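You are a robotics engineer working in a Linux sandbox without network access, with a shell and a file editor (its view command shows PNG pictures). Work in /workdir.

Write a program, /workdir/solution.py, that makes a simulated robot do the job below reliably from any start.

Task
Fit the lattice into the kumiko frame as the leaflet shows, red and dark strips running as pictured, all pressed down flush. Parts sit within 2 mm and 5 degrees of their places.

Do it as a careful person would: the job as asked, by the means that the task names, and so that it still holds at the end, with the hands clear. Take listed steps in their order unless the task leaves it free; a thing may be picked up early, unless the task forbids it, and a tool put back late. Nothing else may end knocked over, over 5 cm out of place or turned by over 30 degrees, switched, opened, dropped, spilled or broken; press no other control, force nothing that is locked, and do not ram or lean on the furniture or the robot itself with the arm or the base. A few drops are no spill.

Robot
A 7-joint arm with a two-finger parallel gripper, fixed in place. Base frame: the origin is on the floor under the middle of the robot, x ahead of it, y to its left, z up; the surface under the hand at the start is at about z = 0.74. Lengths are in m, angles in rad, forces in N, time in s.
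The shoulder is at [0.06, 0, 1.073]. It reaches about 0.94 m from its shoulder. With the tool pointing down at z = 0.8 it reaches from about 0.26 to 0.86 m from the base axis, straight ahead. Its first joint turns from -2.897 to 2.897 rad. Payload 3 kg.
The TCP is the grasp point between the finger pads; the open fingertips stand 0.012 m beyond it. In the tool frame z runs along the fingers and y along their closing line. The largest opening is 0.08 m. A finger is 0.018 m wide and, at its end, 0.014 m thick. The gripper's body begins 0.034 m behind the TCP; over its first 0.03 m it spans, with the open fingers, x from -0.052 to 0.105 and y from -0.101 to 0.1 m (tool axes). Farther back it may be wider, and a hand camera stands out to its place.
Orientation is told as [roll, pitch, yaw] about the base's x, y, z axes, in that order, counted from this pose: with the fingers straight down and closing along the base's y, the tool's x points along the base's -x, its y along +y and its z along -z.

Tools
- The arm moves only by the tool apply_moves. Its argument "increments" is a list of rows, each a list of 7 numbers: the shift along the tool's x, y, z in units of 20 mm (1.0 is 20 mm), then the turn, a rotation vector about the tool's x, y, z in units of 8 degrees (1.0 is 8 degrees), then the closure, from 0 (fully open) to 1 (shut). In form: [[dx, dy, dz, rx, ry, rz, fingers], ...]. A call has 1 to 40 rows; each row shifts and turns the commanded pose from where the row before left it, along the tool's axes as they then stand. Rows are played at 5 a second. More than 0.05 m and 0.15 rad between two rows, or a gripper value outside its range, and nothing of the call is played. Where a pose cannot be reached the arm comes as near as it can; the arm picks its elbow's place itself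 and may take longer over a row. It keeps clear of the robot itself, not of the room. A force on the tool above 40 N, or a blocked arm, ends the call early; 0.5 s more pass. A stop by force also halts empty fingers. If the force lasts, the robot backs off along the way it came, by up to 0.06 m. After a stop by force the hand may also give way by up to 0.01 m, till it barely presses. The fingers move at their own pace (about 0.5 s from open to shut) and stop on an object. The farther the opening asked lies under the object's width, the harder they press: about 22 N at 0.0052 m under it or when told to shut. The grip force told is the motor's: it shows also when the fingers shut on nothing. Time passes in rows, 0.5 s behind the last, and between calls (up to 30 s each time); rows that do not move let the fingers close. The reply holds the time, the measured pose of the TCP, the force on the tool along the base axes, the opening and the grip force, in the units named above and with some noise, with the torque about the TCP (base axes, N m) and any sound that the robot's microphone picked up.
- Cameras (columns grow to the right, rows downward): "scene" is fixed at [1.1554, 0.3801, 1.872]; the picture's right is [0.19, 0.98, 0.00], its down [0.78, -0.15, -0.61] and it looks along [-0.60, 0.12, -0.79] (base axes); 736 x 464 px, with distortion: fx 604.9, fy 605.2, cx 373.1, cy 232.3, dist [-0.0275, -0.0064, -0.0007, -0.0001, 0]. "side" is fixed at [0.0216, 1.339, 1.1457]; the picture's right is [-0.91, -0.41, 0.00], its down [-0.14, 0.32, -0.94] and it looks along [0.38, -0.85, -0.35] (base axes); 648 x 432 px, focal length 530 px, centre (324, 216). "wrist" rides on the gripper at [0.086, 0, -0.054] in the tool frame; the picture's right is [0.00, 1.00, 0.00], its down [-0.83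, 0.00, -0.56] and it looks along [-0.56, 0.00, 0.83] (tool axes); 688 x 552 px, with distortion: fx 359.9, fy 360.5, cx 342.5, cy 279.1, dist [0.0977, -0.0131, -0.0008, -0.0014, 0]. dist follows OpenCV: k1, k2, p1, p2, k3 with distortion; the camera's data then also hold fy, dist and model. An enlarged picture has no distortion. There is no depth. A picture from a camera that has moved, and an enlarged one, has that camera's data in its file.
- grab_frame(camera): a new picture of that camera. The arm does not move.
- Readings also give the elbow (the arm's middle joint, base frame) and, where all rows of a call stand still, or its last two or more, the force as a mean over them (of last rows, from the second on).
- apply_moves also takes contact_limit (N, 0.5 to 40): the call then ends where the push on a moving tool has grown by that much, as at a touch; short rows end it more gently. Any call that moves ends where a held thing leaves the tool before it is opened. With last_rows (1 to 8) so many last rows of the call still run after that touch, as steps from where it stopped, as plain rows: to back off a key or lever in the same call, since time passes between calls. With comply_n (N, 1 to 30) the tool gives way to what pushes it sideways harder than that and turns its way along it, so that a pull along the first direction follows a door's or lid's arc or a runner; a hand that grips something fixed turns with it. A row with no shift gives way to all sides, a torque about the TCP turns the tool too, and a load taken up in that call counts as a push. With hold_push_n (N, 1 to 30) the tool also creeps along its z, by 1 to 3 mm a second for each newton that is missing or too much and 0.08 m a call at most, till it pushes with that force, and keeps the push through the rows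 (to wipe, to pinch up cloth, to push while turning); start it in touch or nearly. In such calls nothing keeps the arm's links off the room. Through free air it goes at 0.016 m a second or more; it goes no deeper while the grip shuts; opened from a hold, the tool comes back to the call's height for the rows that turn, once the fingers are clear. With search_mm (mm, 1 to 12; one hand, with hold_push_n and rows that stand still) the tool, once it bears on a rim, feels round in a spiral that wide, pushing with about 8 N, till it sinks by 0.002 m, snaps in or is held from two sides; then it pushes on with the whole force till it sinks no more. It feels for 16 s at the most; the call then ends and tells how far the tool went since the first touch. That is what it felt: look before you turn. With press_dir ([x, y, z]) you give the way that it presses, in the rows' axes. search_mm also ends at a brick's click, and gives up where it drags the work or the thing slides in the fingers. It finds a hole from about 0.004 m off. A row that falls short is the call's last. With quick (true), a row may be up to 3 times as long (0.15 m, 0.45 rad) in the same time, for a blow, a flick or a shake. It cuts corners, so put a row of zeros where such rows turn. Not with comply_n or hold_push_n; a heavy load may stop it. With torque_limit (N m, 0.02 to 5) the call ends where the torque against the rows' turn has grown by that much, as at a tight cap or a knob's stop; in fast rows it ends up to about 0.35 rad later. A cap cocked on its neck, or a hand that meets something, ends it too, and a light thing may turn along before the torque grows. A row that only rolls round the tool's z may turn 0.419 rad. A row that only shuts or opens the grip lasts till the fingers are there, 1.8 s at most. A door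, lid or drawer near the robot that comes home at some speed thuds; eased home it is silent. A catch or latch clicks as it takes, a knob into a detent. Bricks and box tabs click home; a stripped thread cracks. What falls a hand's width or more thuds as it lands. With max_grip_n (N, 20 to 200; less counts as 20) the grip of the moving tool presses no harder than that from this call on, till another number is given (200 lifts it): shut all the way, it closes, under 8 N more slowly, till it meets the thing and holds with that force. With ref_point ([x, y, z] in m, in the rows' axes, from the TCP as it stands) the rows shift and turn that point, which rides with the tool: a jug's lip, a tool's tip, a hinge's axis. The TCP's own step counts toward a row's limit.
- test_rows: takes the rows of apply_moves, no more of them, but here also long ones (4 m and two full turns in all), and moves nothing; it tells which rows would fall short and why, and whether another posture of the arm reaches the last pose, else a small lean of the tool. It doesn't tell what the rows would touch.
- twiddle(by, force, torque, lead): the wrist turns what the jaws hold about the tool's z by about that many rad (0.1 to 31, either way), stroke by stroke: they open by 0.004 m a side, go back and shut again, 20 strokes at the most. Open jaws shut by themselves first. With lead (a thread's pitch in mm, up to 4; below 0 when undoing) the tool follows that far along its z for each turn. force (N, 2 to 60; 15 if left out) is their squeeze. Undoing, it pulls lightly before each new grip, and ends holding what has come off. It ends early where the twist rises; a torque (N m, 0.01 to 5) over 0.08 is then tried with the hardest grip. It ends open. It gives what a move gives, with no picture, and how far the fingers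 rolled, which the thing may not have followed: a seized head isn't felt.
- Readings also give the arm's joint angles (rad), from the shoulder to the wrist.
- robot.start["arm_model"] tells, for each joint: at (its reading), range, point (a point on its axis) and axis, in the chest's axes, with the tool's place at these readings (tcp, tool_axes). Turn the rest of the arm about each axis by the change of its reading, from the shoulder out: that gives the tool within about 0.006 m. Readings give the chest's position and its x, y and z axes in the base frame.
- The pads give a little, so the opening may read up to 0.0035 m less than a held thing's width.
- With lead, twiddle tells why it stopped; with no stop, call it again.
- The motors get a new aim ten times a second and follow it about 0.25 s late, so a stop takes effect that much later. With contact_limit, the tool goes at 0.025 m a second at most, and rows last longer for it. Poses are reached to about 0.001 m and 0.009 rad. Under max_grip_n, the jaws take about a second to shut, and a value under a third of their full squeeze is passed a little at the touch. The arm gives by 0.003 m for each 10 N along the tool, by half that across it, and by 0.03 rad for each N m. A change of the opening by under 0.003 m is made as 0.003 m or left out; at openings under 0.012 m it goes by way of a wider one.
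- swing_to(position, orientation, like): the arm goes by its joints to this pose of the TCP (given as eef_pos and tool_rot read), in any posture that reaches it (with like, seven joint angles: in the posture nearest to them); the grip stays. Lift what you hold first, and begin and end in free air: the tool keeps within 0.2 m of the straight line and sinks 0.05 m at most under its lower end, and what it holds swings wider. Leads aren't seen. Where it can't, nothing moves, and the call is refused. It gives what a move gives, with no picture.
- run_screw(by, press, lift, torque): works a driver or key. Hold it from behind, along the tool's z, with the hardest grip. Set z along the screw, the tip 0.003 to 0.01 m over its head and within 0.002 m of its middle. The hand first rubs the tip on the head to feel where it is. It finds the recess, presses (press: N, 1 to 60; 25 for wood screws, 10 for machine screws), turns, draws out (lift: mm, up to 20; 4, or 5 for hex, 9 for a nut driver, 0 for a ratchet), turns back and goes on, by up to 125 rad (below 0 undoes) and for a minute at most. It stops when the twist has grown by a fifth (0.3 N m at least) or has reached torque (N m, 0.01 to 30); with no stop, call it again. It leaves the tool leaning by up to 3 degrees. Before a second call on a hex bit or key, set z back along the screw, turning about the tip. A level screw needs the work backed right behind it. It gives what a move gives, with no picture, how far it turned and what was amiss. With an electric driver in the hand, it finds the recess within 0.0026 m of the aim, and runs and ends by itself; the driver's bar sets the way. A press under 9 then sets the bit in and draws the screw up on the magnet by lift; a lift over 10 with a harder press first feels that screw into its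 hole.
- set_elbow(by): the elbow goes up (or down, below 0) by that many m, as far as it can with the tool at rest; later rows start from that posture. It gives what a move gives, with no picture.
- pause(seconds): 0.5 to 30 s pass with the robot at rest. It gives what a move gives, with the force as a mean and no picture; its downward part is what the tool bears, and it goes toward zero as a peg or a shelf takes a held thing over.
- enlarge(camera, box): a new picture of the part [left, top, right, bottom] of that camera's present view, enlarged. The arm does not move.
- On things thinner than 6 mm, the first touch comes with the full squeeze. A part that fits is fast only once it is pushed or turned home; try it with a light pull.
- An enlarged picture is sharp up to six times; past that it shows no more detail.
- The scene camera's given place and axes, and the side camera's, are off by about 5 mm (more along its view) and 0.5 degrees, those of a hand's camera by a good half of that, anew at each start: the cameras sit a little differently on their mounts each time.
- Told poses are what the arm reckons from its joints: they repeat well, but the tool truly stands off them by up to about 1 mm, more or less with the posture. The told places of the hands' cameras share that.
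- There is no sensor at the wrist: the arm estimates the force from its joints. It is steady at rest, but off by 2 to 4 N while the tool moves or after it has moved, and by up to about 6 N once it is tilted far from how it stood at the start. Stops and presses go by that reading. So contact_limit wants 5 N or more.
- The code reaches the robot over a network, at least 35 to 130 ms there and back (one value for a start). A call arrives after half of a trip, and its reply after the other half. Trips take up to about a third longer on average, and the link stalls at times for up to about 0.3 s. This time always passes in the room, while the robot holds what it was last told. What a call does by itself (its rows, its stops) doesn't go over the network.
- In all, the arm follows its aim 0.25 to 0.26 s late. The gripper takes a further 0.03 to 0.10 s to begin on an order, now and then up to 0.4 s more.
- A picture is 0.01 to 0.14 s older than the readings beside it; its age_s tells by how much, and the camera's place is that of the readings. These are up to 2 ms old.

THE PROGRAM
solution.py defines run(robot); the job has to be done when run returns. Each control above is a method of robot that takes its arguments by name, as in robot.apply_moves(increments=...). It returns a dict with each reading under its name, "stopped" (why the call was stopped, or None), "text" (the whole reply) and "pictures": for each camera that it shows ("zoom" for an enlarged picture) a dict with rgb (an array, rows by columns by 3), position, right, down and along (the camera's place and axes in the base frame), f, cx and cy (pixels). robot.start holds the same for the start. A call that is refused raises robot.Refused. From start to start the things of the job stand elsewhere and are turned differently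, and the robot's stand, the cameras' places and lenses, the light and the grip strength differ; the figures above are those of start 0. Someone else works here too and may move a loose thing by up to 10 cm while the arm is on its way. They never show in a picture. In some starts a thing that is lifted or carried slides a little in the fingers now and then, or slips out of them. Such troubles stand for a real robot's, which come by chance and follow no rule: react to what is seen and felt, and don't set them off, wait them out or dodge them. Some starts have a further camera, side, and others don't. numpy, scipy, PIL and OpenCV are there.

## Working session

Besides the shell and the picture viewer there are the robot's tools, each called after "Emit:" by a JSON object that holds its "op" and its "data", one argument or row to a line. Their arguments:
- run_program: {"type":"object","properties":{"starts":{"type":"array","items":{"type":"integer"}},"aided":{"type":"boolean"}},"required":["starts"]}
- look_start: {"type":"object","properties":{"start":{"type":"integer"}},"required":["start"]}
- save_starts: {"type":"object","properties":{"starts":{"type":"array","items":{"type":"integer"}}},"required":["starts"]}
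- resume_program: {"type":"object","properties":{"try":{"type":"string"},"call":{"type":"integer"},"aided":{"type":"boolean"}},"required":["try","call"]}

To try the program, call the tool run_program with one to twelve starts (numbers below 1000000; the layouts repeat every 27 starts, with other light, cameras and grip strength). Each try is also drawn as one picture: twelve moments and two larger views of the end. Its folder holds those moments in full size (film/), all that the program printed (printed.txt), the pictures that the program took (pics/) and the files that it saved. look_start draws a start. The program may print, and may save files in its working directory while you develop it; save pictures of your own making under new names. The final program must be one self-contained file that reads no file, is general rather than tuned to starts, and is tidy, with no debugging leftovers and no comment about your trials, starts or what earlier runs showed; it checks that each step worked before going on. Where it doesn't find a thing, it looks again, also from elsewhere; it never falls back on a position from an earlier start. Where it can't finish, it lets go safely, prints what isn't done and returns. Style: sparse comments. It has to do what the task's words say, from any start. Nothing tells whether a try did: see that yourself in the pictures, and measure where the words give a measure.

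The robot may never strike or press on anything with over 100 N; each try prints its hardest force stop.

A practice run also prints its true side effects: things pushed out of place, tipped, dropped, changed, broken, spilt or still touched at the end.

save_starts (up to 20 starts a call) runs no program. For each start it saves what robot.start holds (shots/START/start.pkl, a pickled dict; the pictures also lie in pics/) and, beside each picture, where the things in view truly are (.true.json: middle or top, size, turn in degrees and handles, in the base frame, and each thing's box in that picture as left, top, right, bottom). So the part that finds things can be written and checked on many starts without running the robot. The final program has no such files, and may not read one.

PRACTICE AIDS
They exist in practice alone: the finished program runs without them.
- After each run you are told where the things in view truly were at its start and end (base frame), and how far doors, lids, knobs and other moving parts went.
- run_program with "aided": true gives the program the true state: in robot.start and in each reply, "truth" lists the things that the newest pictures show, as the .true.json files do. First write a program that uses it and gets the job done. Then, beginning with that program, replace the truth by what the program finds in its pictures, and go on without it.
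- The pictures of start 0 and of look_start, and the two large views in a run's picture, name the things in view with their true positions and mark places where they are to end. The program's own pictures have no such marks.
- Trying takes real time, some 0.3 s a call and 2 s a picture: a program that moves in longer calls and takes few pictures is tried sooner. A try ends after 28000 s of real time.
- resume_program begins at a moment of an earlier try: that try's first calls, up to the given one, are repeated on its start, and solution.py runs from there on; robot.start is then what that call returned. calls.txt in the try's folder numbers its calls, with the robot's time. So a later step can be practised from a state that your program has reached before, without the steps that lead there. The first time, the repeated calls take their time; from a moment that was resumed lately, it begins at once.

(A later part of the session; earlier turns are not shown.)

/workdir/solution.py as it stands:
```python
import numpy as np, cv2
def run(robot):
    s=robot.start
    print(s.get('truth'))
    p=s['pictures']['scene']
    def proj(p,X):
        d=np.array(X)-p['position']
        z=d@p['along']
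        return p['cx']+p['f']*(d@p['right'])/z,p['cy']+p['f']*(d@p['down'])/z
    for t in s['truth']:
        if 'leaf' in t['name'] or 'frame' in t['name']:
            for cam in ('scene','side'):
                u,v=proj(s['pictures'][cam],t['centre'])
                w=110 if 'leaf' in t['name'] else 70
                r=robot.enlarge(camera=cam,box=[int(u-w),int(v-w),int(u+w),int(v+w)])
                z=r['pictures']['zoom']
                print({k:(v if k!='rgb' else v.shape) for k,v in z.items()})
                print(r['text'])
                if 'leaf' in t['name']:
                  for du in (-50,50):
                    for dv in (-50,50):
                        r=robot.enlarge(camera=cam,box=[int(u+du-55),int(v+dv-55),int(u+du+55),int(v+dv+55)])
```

View /tmp/a.png

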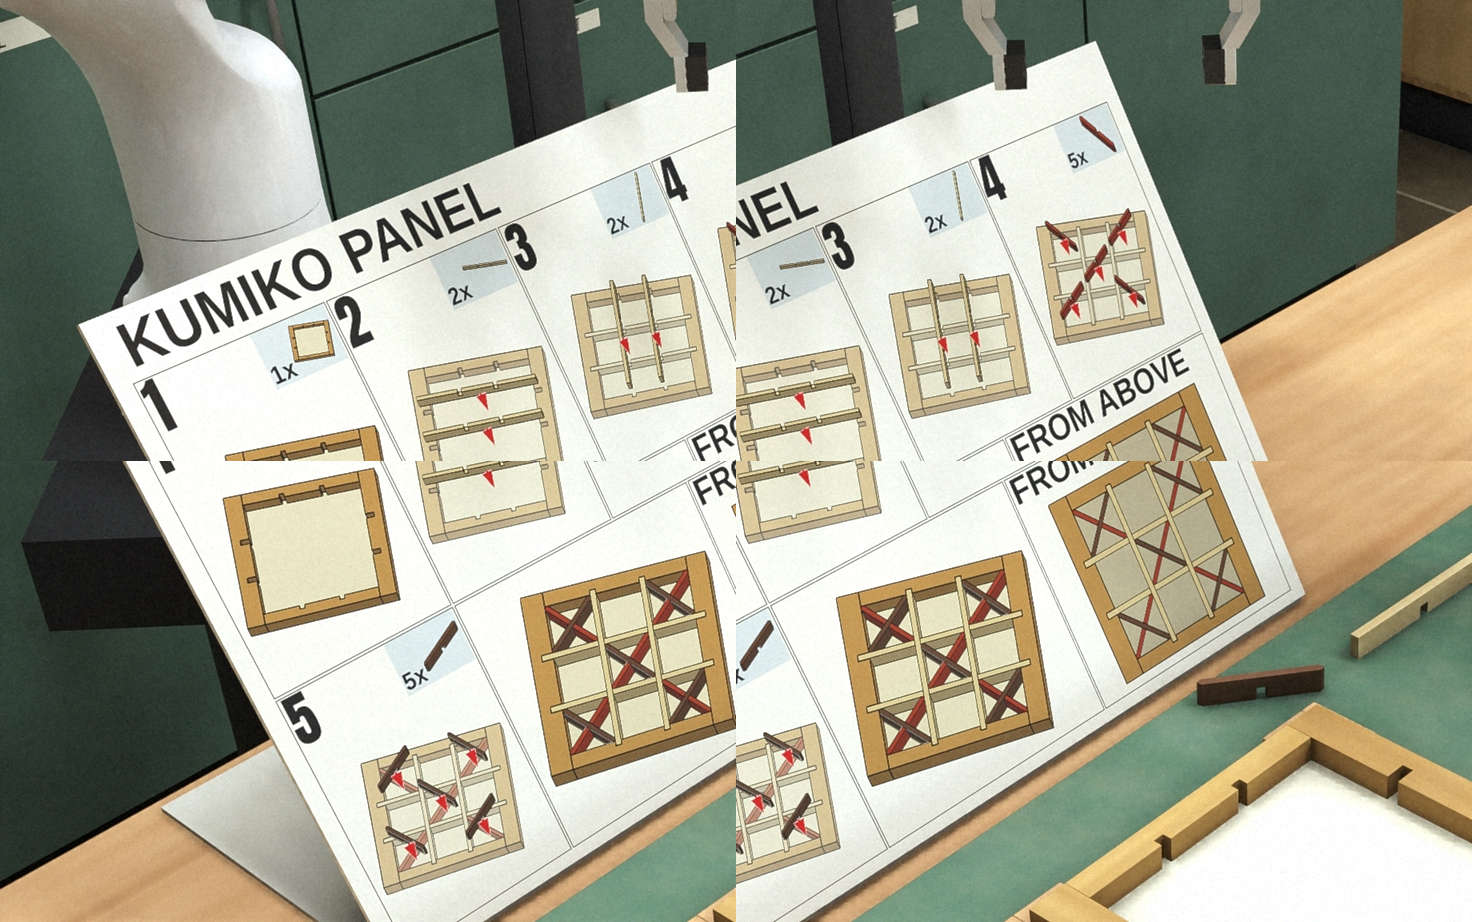

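View /workdir/runs/003_start12/pics/011_zoom.png

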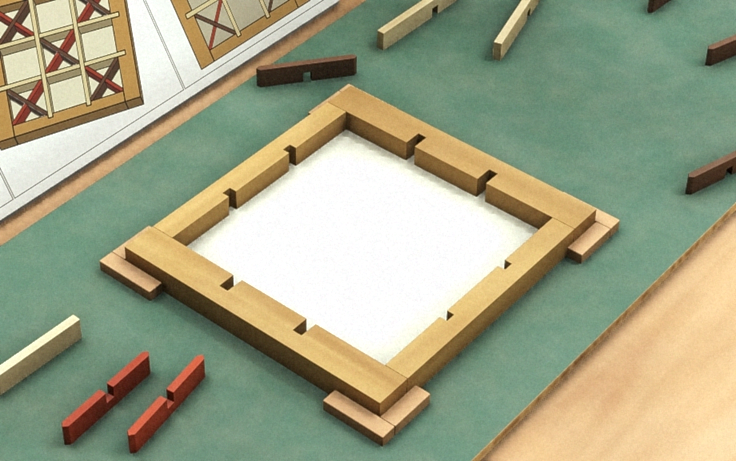

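```bash
cd /workdir; cat > /tmp/a.py <<'E'
import pickle,json,numpy as np,cv2
def proj(p,X):
    d=np.array(X)-p['position']
    z=d@p['along'];x=d@p['right']/z;y=d@p['down']/z
    if 'dist' in p:
        k1,k2,p1,p2,k3=p['dist'];r=x*x+y*y;g=1+k1*r+k2*r*r
        x,y=x*g+2*p1*x*y+p2*(r+2*x*x),y*g+p1*(r+2*y*y)+2*p2*x*y
    return np.stack([p['cx']+p['f']*x,p['cy']+p.get('fy',p['f'])*y],-1)
out=[]
for s in range(27):
    d=pickle.load(open(f'shots/{s}/start.pkl','rb'))
    T={}
    for c in d['pictures']:
        for t in json.load(open(f'shots/{s}/pics/000_{c}.true.json'))['things']:
            T[t['name']]=t
    p=d['pictures']['scene']
    if 'kumiko leaflet' in T:
        t=T['kumiko leaflet'];c=np.array(t['centre']);a=np.radians(t['yaw'])
    else:
        fx={4:(.665,-.065),5:(.715,-.09),6:(.715,-.09),8:(.715,-.115),11:(.665,-.09),14:(.665,-.115),16:(.715,-.065),10:(.665,-.065),20:(.665,-.065),21:(.665,-.065)}.get(s,(.665,-.115))
        c=np.array([fx[0]+.284,fx[1],.873]);a=-np.pi/2
    u=np.array([np.cos(a),np.sin(a),0]);w=np.array([-u[1],u[0],0])
    foot=c-w*.0965;foot[2]=.74
    up=w*np.sin(np.radians(30))+np.array([0,0,np.cos(np.radians(30))])
    U,V=np.meshgrid(np.linspace(-.25,.25,400),np.linspace(.34,-.03,296))
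    q=proj(p,foot+U[...,None]*u+V[...,None]*up).astype(np.float32)
    out.append(cv2.remap(p['rgb'],q[...,0],q[...,1],cv2.INTER_CUBIC))
out+= [out[0]*0]*3
cv2.imwrite('/tmp/a.png',np.vstack([np.hstack(out[i*5:i*5+5]) for i in range(6)])[:,:,::-1])
E
python3 /tmp/a.py
```

```text
(no output)
```

View /tmp/a.png

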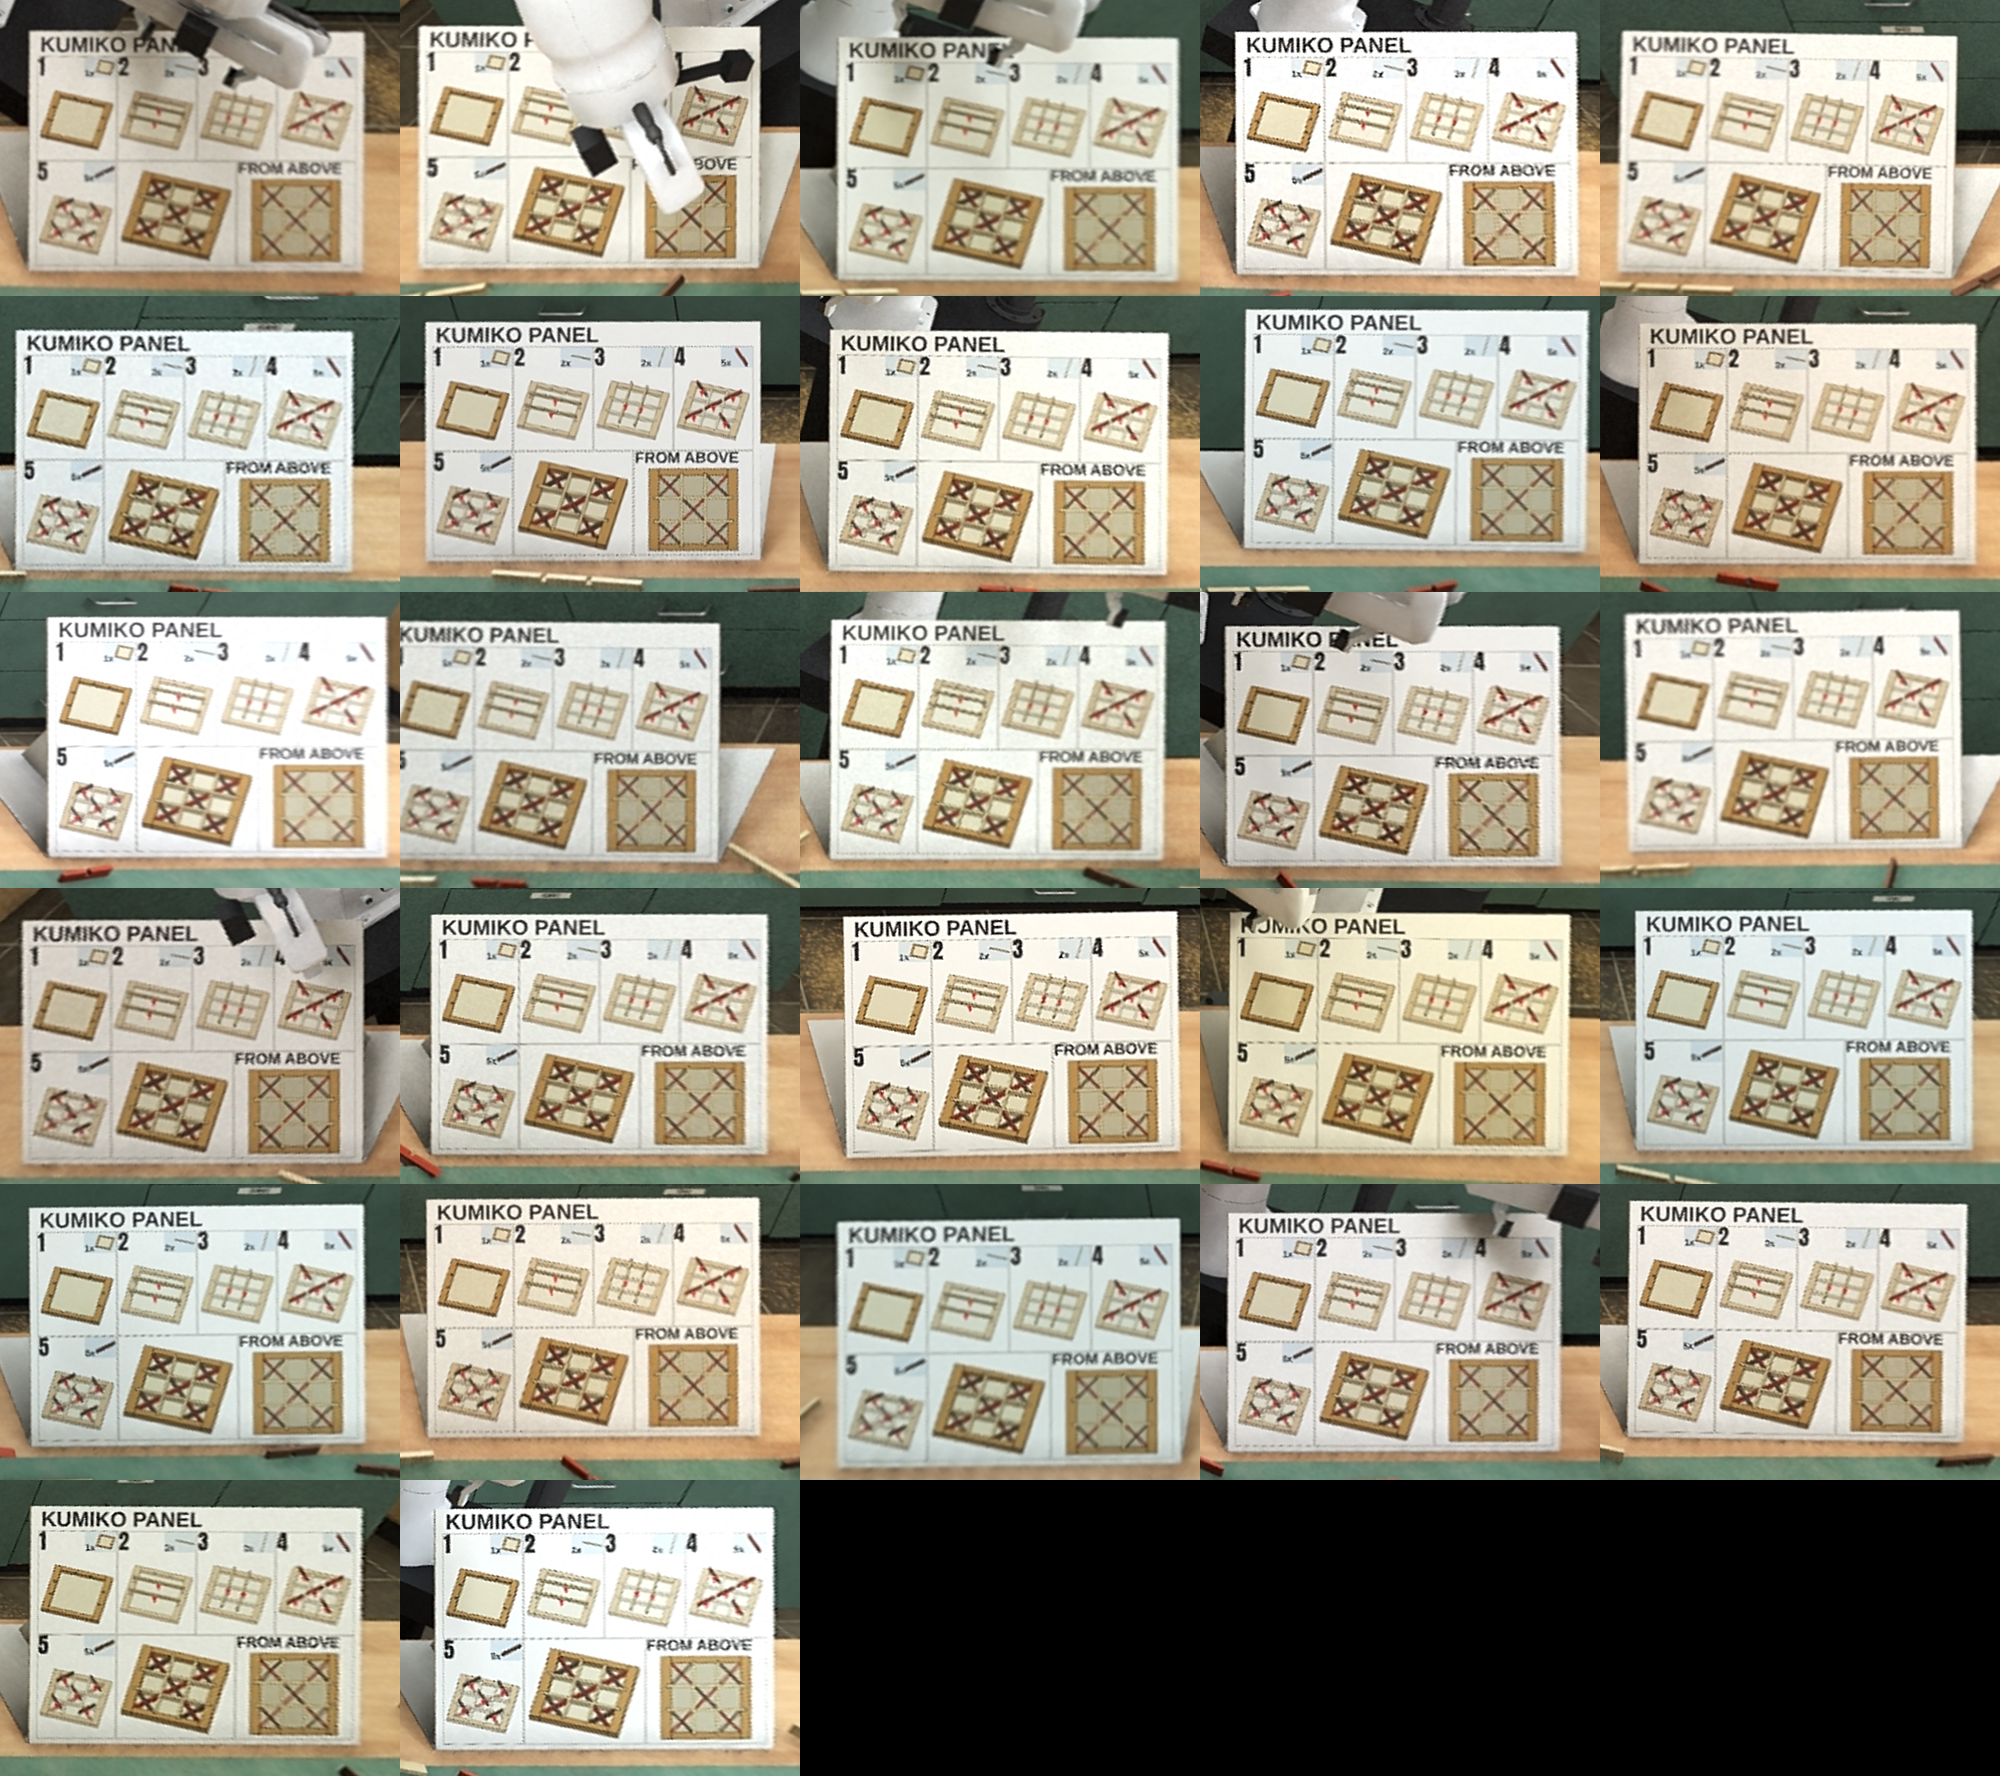

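```bash
mkdir -p /workdir/dev && cd /workdir/dev; cat > x_core.py <<'E'
import numpy as np, cv2, pickle, time
from scipy.spatial.transform import Rotation as Rot
R0=np.diag([-1.,1.,-1.])
def Rz(a): return Rot.from_rotvec([0,0,a]).as_matrix()
def Ry(a): return Rot.from_rotvec([0,a,0]).as_matrix()
def Rx(a): return Rot.from_rotvec([a,0,0]).as_matrix()
def tool(yaw,pitch=0,roll=0): return Rz(yaw)@Ry(pitch)@Rx(roll)@R0
class Arm:
    def __init__(s,robot):
        s.r=robot; s.take(robot.start); s.g=1-s.gap/0.08; s.log=[]
    def take(s,d):
        s.d=d; s.p=np.array(d['eef_pos'],float); s.R=Rot.from_euler('xyz',d['tool_rot']).as_matrix()@R0
        s.gap=d['finger_gap']; s.q=np.array(d['joint angles']); return d
    def rows(s,way,step=.04,ang=.13,still=0):
        out=[];p,R=s.p,s.R
        for P,Q in way:
            P=np.array(P,float);rv=Rot.from_matrix(R.T@Q).as_rotvec()
            n=max(1,int(np.ceil(max(np.linalg.norm(P-p)/step,np.linalg.norm(rv)/ang))))
            for i in range(n):
                Ri=R@Rot.from_rotvec(rv*i/n).as_matrix()
                out.append([*(Ri.T@(P-p)/n/.02),*(rv/n/np.radians(8)),s.g])
            p,R=P,Q
        out+=[[0]*6+[s.g]]*still
        return [[float(x) for x in r] for r in out]
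    def go(s,P,Q=None,step=.04,still=0,gap=None,show=True,**kw):
        if gap is not None: s.g=1-gap/.08
        Q=s.R if Q is None else Q
        rows=s.rows([(P,Q)],step,still=still)
        for i in range(0,len(rows),40):
            d=s.take(s.r.apply_moves(increments=rows[i:i+40],**kw))
        if show: print('go err mm',np.round((s.p-P)*1e3,2),'rot',np.round(Rot.from_matrix(s.R@Q.T).as_rotvec(),4),'F',d['force'],'gap',s.gap,d['gripper_force'],d['stopped'],list(d.get('pictures',{})))
        return d
    def grip(s,gap,n=3,**kw):
        s.g=1-gap/.08
        d=s.take(s.r.apply_moves(increments=[[0]*6+[s.g]]*n,**kw)); print('grip',gap,s.gap,d['gripper_force'],d['force'],d['stopped']); return d
    def pic(s,cam='wrist',box=None,tag=''):
        if box is None: p=s.r.grab_frame(camera=cam)['pictures'][cam]
        else: p=s.r.enlarge(camera=cam,box=[int(b) for b in box])['pictures']['zoom']
        p=dict(p);p.update(tcp=s.p.copy(),R=s.R.copy(),q=s.q.copy(),gap=s.gap,tag=tag,cam=cam,box=box);s.log.append(p);return p
    def save(s): pickle.dump(s.log,open('log.pkl','wb'))
def proj(p,X):
    d=np.asarray(X,float)-p['position']
    z=d@p['along'];x=d@p['right']/z;y=d@p['down']/z
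    if 'dist' in p:
        k1,k2,p1,p2,k3=p['dist'];r=x*x+y*y;g=1+k1*r+k2*r*r+k3*r**3
        x,y=x*g+2*p1*x*y+p2*(r+2*x*x),y*g+p1*(r+2*y*y)+2*p2*x*y
    return np.stack([p['cx']+p['f']*x,p['cy']+p.get('fy',p['f'])*y],-1)
def zoom_at(a,cam,ref,X,w,tag=''):
    u,v=proj(ref,X);H,W=ref['rgb'].shape[:2];h=w*H/W
    u=np.clip(u,w,W-w);v=np.clip(v,h,H-h)
    return a.pic(cam,[u-w,v-h,u+w,v+h],tag)
E
cat > e1.py <<'E'
def run(robot):
    a=Arm(robot)
    T=robot.start['truth']
    fr=[t for t in T if 'frame' in t['name']][0]
    c=np.array(fr['centre']);c[2]=.767
    def look(X,dist,yaw,pitch):
        R=tool(yaw,pitch)
        P=X-R@(np.array([.086,0,-.054])+dist*np.array([-.5613,0,.8276]))
        a.go(P,R)
        return a.pic()
    t0=time.time()
    a.go([c[0]-.05,c[1],1.0],tool(0)); print(a.d['text'])
    p=look(c,.22,0,np.radians(34))
    for du in (-.075,0,.075):
        for dv in (-.07,0,.07):
            if (du==0)!=(dv==0): zoom_at(a,'wrist',p,c+[du,dv,0],70)
    for yaw in (0,np.pi/2,-np.pi/2):
        p=look(c,.2,yaw,0)
        zoom_at(a,'wrist',p,c+Rz(yaw)@[.08,0,0],90)
    for t in T:
        if t['name'] in ('long lattice bar',):
            pass
    seen=set()
    for t in sorted(T,key=lambda t:t['centre'][0]):
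        if t['name'] in seen or t['size'][1]>.01: continue
        seen.add(t['name']);X=np.array(t['centre']);y=(np.radians(t['yaw'])+np.pi/2+np.pi/2)%np.pi-np.pi/2
        print(t)
        a.go([*a.p[:2],.9],tool(np.arctan2(-a.R[1,0],-a.R[0,0])))
        p=look(X,.17,y,0)
        zoom_at(a,'wrist',p,X,90 if 'strip' in t['name'] else 220)
        p=look(X,.17,y,np.radians(34))
        zoom_at(a,'wrist',p,X,90 if 'strip' in t['name'] else 220)
    a.go([.55,0,.86],tool(0),gap=.02)
    a.pic()
    for cam in ('scene','side'):
        zoom_at(a,cam,robot.start['pictures'][cam],a.p+[0,0,.03],90)
    a.go([.55,0,.86],tool(np.pi/2),gap=.02)
    for cam in ('scene','side'):
        zoom_at(a,cam,robot.start['pictures'][cam],a.p+[0,0,.03],90)
    a.save(); print(time.time()-t0)
E
cat x_core.py e1.py > ../solution.py
```

```text
(no output)
```

Emit:
{"op": "run_program", "data": {
  "starts": [19],
  "aided": true
}}

```text
start 19: the program ran to its end; ended at 42 s after 51 calls; force stops 0; side effects: none; picture: runs/004_start19/film.png
truly, at the start (base frame, m): long lattice bar middle [0.802, 0.037, 0.756], turned 78.0 degrees; short lattice bar middle [0.666, -0.303, 0.756], turned -16.0 degrees; long lattice bar middle [0.745, 0.14, 0.756], turned -91.0 degrees; short lattice bar middle [0.739, -0.446, 0.756], turned 74.0 degrees; red padauk strip middle [0.69, 0.075, 0.756], turned -86.0 degrees; dark walnut strip middle [0.557, -0.365, 0.756], turned 5.0 degrees; red padauk strip middle [0.666, 0.219, 0.756], turned 52.0 degrees; dark walnut strip middle [0.523, -0.427, 0.756], turned 65.0 degrees; red padauk strip middle [0.615, 0.229, 0.756], turned -101.0 degrees; dark walnut strip middle [0.533, -0.163, 0.756], turned -92.0 degrees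; red padauk strip middle [0.564, 0.05, 0.756], turned -169.0 degrees; dark walnut strip middle [0.666, -0.5, 0.756], turned -43.0 degrees; red padauk strip middle [0.632, 0.148, 0.756], turned 159.0 degrees; dark walnut strip middle [0.644, -0.392, 0.756], turned 163.0 degrees; oak kumiko frame middle [0.665, -0.115, 0.758], turned -90.0 degrees; kumiko kit board middle [0.675, -0.115, 0.748], turned -90.0 degrees
truly, at the end (base frame, m): long lattice bar middle [0.802, 0.037, 0.756], turned 78.0 degrees; short lattice bar middle [0.666, -0.303, 0.756], turned -16.0 degrees; long lattice bar middle [0.745, 0.14, 0.756], turned -91.0 degrees; short lattice bar middle [0.739, -0.446, 0.756], turned 74.0 degrees; red padauk strip middle [0.69, 0.075, 0.756], turned -86.0 degrees; dark walnut strip middle [0.557, -0.365, 0.756], turned 5.0 degrees; red padauk strip middle [0.666, 0.219, 0.756], turned 52.0 degrees; dark walnut strip middle [0.523, -0.427, 0.756], turned 65.0 degrees; red padauk strip middle [0.615, 0.229, 0.756], turned -101.0 degrees; dark walnut strip middle [0.533, -0.163, 0.756], turned -92.0 degrees; red padauk strip middle [0.564, 0.05, 0.756], turned -169.0 degrees; dark walnut strip middle [0.666, -0.5, 0.756], turned -43.0 degrees; red padauk strip middle [0.632, 0.148, 0.756], turned 159.0 degrees; dark walnut strip middle [0.644, -0.392, 0.756], turned 163.0 degrees; oak kumiko frame middle [0.665, -0.115, 0.758], turned -90.0 degrees; kumiko kit board middle [0.675, -0.115, 0.748], turned -90.0 degrees
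hest position: [0.0, -0.0001, 1.0731]
chest axes: [[1.0, 0.0, 0.0], [0.0, 1.0, 0.0], [0.0, 0.0, 1.0]]
go err mm [1.06 0.9  0.16] rot [ 0.0017 -0.0034 -0.0011] F [0.9, 1.6, 0.7] gap 0.08 0.0 None []
go err mm [-0.34  0.2   0.18] rot [-0.002  0.002  0.   ] F [1.2, 0.4, 1.7] gap 0.08 0.0 None []
go err mm [ 0.5  -0.44  0.58] rot [ 0.     -0.002   0.0032] F [1.4, 0.4, 2.1] gap 0.08 0.1 None []
go err mm [-0.4  -7.66 -0.92] rot [ 0.0027  0.0024 -0.5022] F [1.4, 0.2, 2.5] gap 0.08 0.0 None []
{'name': 'dark walnut strip', 'centre': [0.523, -0.427, 0.756], 'size': [0.07, 0.005, 0.015], 'yaw': 65.0, 'tilt': 0, 'foot_top_z': [0.749, 0.764]}
go err mm [ 0.3 -0.9  0.7] rot [-0.0032 -0.0017 -0.001 ] F [0.9, 1.2, 0.3] gap 0.08 0.0 None []
go err mm [150.44 325.52  58.01] rot [-1.1000e-03 -3.9000e-03 -1.6377e+00] F [0.8, 1.3, 0.4] gap 0.08 0.0 None []
go err mm [105.04 346.69  67.56] rot [-0.6318 -0.2097 -1.5852] F [0.9, 1.3, 0.5] gap 0.08 0.1 None []
{'name': 'red padauk strip', 'centre': [0.564, 0.05, 0.756], 'size': [0.07, 0.005, 0.015], 'yaw': -169.0, 'tilt': 0, 'foot_top_z': [0.749, 0.764]}
go err mm [ 0.   0.  -0.2] rot [-0.0032 -0.0017  0.    ] F [0.5, 1.3, 0.7] gap 0.08 0.0 None []
go err mm [  95.9  -147.05   54.11] rot [-0.0025 -0.0027 -0.6682] F [0.6, 0.6, 1.3] gap 0.08 0.1 None []
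go err mm [ 86.44 -97.88  63.76] rot [-0.6007  0.0829 -0.6489] F [0.6, 0.6, 1.3] gap 0.08 0.1 None []
{'name': 'short lattice bar', 'centre': [0.666, -0.303, 0.756], 'size': [0.172, 0.006, 0.015], 'yaw': -16.0, 'tilt': 0, 'foot_top_z': [0.749, 0.764]}
go err mm [-0.1  0.1 -0.5] rot [-0.0014 -0.0027  0.    ] F [0.0, 0.7, 0.2] gap 0.08 0.0 None []
go err mm [ 0.9   1.26 -0.89] rot [0.0014 0.0048 0.0005] F [1.5, 1.1, 0.7] gap 0.08 0.0 None []
go err mm [-1.01 -0.89  0.36] rot [-0.0011  0.002   0.0003] F [0.6, 0.3, -0.4] gap 0.08 0.1 None []
{'name': 'long lattice bar', 'centre': [0.745, 0.14, 0.756], 'size': [0.186, 0.006, 0.015], 'yaw': -91.0, 'tilt': 0, 'foot_top_z': [0.749, 0.764]}
go err mm [ 0.  -0.7  0.5] rot [ 0.0015 -0.0056 -0.    ] F [1.4, 1.0, -0.7] gap 0.08 0.2 None []
go err mm [-0.18  0.54 -1.39] rot [-0.0069  0.0051 -0.0055] F [1.7, 0.3, -0.4] gap 0.08 0.0 None []
go err mm [-18.56   1.11   3.06] rot [ 0.0054 -0.2075  0.0062] F [2.0, 1.4, 0.5] gap 0.08 0.0 None []
go err mm [-0.7  1.1  0.5] rot [-0.005 -0.003 -0.004] F [0.5, 1.0, 0.4] gap 0.0203 0.0 None []
go err mm [ 1.1 -0.5  0.6] rot [0.002  0.002  0.0022] F [1.6, 0.8, -0.1] gap 0.0203 0.1 None []
41.547390937805176
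```

```bash
cd /workdir; ls runs/004_start19 runs/004_start19/pics | tr '\n' ' '; head -c 1500 runs/004_start19/printed.txt; cat > dev/mont.py <<'E'
import sys,glob,cv2,numpy as np
def mont(ims,cols=2,w=None,out='/tmp/a.png'):
    if w: ims=[cv2.resize(i,(w,int(i.shape[0]*w/i.shape[1])),interpolation=cv2.INTER_AREA if w<i.shape[1] else cv2.INTER_CUBIC) for i in ims]
    H=max(i.shape[0] for i in ims);W=max(i.shape[1] for i in ims)
    rows=(len(ims)+cols-1)//cols
    m=np.zeros((rows*H,cols*W,3),np.uint8)
    for k,i in enumerate(ims): m[k//cols*H:k//cols*H+i.shape[0],k%cols*W:k%cols*W+i.shape[1]]=i
    cv2.imwrite(out,m)
if __name__=='__main__':
    run=glob.glob(f'/workdir/runs/{int(sys.argv[1]):03d}_*')[0]
    cols=int(sys.argv[2]);w=int(sys.argv[3])
    ims=[]
    for n in sys.argv[4:]:
        f=glob.glob(f'{run}/pics/{int(n):03d}_*.png')[0];i=cv2.imread(f);cv2.putText(i,n,(5,25),0,.9,(255,0,255),2);ims.append(i)
    mont(ims,cols,w or None)
E
python3 dev/mont.py 4 2 0 1 2 3 4
```

```text
runs/004_start19: calls.txt film film.png log.pkl pics printed.txt solution.py  runs/004_start19/pics: 000_scene.json 000_scene.png 000_side.json 000_side.png 000_wrist.json 000_wrist.png 003_wrist.json 003_wrist.png 004_zoom.json 004_zoom.png 005_zoom.json 005_zoom.png 006_zoom.json 006_zoom.png 007_zoom.json 007_zoom.png 010_wrist.json 010_wrist.png 011_zoom.json 011_zoom.png 013_wrist.json 013_wrist.png 014_zoom.json 014_zoom.png 018_wrist.json 018_wrist.png 019_zoom.json 019_zoom.png 022_wrist.json 022_wrist.png 023_zoom.json 023_zoom.png 025_wrist.json 025_wrist.png 026_zoom.json 026_zoom.png 030_wrist.json 030_wrist.png 031_zoom.json 031_zoom.png 033_wrist.json 033_wrist.png 034_zoom.json 034_zoom.png 038_wrist.json 038_wrist.png 039_zoom.json 039_zoom.png 041_wrist.json 041_wrist.png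 042_zoom.json 042_zoom.png 046_wrist.json 046_wrist.png 047_zoom.json 047_zoom.png 049_wrist.json 049_wrist.png 050_zoom.json 050_zoom.png 052_wrist.json 052_wrist.png 053_zoom.json 053_zoom.png 054_zoom.json 054_zoom.png 057_zoom.json 057_zoom.png 058_zoom.json 058_zoom.png go err mm [-0.9 -1.1  0.6] rot [0.    0.002 0.   ] F [1.2, 1.9, -0.5] gap 0.08 0.0 None []
clock: 2.3
eef_pos: [0.6141, -0.1161, 1.0006]
tool_rot: [0.0, 0.002, 0.0]
force: [1.2, 1.9, -0.5]
wrist_torque: [-0.15, 0.21, -0.06]
finger_gap: 0.08
gripper_force: 0.0
joint angles: [0.044, 0.136, -0.257, 2.091, 0.044, 0.92, -0.236]
elbow: [0.183, -0.0159, 1.3749]
joints allow a turn about the tool's z of: [2.269, -3.316]
chest position: [0.0, -0.0001, 1.0731]
chest axes: [[1.0, 0.0, 0.0], [0.0, 1.0, 0.0], [0.0, 0.0, 1.0]]
go err mm [1.06 0.9  0.16] rot [ 0.0017 -0.0034 -0.0011] F [0.9, 1.6, 0.7] gap 0.08 0.0 None []
go err mm [-0.34  0.2   0.18] rot [-0.002  0.002  0.   ] F [1.2, 0.4, 1.7] gap 0.08 0.0 None []
go err mm [ 0.5  -0.44  0.58] rot [ 0.     -0.002   0.0032] F [1.4, 0.4, 2.1] gap 0.08 0.1 None []
go err mm [-0.4  -7.66 -0.92] rot [ 0.0027  0.0024 -0.5022] F [1.4, 0.2, 2.5] gap 0.08 0.0 None []
{'name': 'dark walnut strip', 'centre': [0.523, -0.427, 0.756], 'size': [0.07, 0.005, 0.015], 'yaw': 65.0, 'tilt': 0, 'foot_top_z': [0.749, 0.764]}
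go err mm [ 0.3 -0.9  0.7] rot [-0.0032 -0.0017 -0.001 ] F [0.9, 1.2, 0.3] gap 0.08 0.0 None []
go err mm [150.44 325.52  58.01] rot [-1.1000e-03 -3.9000e-03 -1.6377e+00] F [0.8, 1.3, 0.4] gap 0.08 0.0 None []
go err mm [105.04 346.69  67.56] rot [-0.6318 -0.2097 -1.5852] F [0.9, 1.3, 0.5] gap 0.08 0.1 None []
{'name': 'red padauk strip', 'centre': [0.564, 0.05, 0.756], 'size': [0.07, 0.005, 0.015], 'yaw': -169.0, 'tilt': 0, 'foot_top_z': Traceback (most recent call last):
  File "/workdir/dev/mont.py", line 14, in <module>
    f=glob.glob(f'{run}/pics/{int(n):03d}_*.png')[0];i=cv2.imread(f);cv2.putText(i,n,(5,25),0,.9,(255,0,255),2);ims.append(i)
      ~~~~~~~~~~~~~~~~~~~~~~~~~~~~~~~~~~~~~~~~~~~^^^
IndexError: list index out of range
```

View /tmp/a.png

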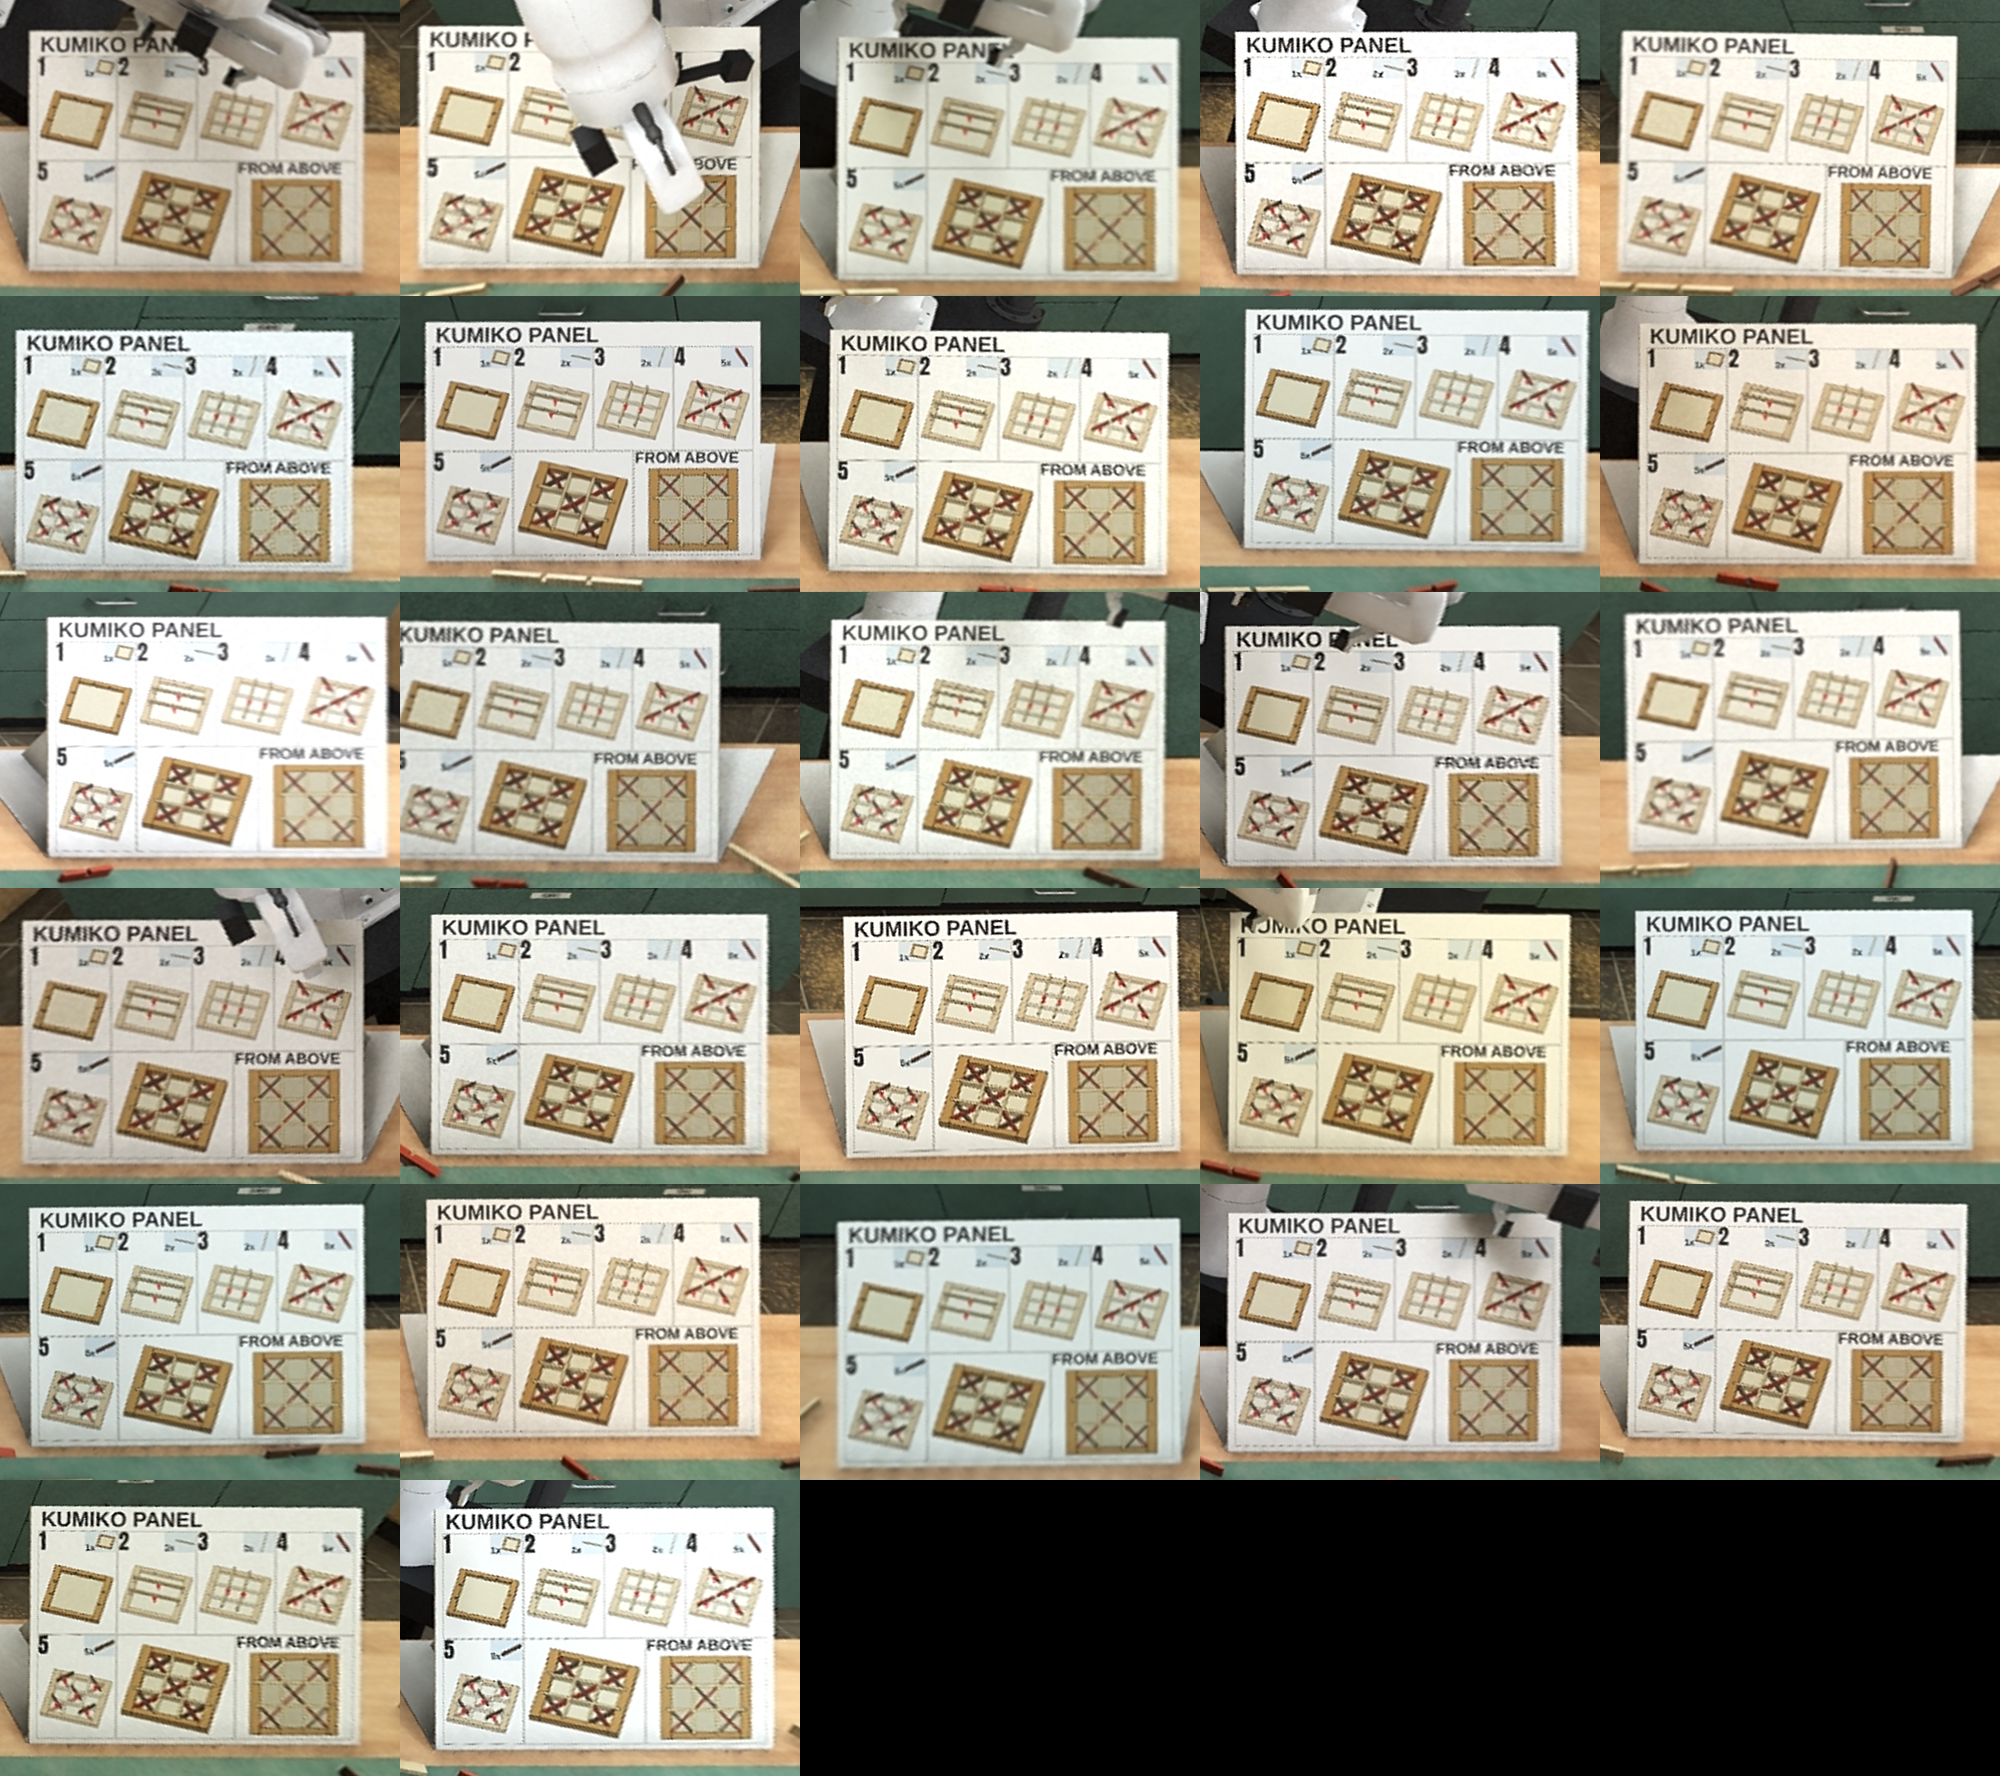

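```bash
cd /workdir; rm /tmp/a.png; python3 dev/mont.py 4 3 0 3 4 5 10 11 13
```

```text
(no output)
```

View /tmp/a.png

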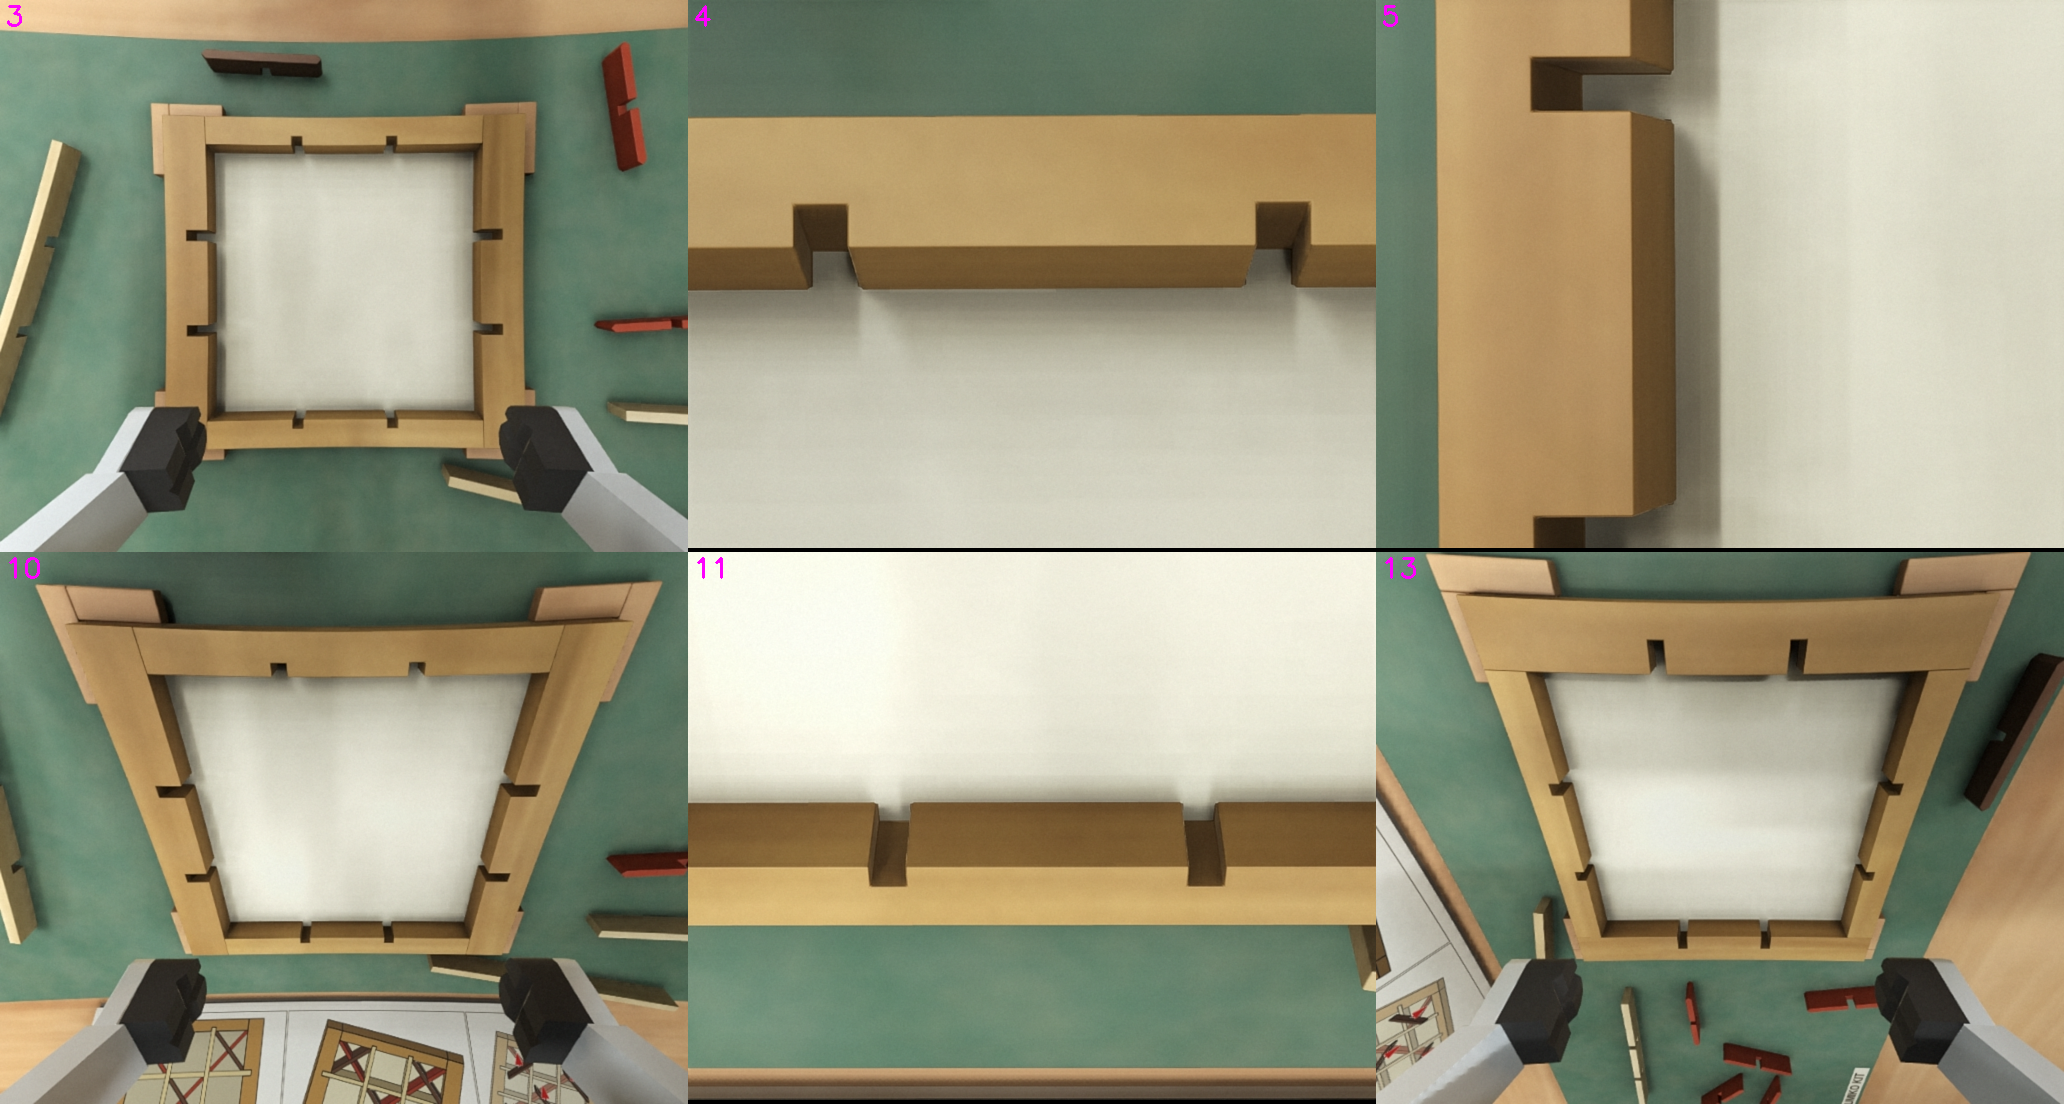

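```bash
cd /workdir; rm /tmp/a.png; python3 dev/mont.py 4 3 640 39 47 52 53 54 57
```

```text
(no output)
```

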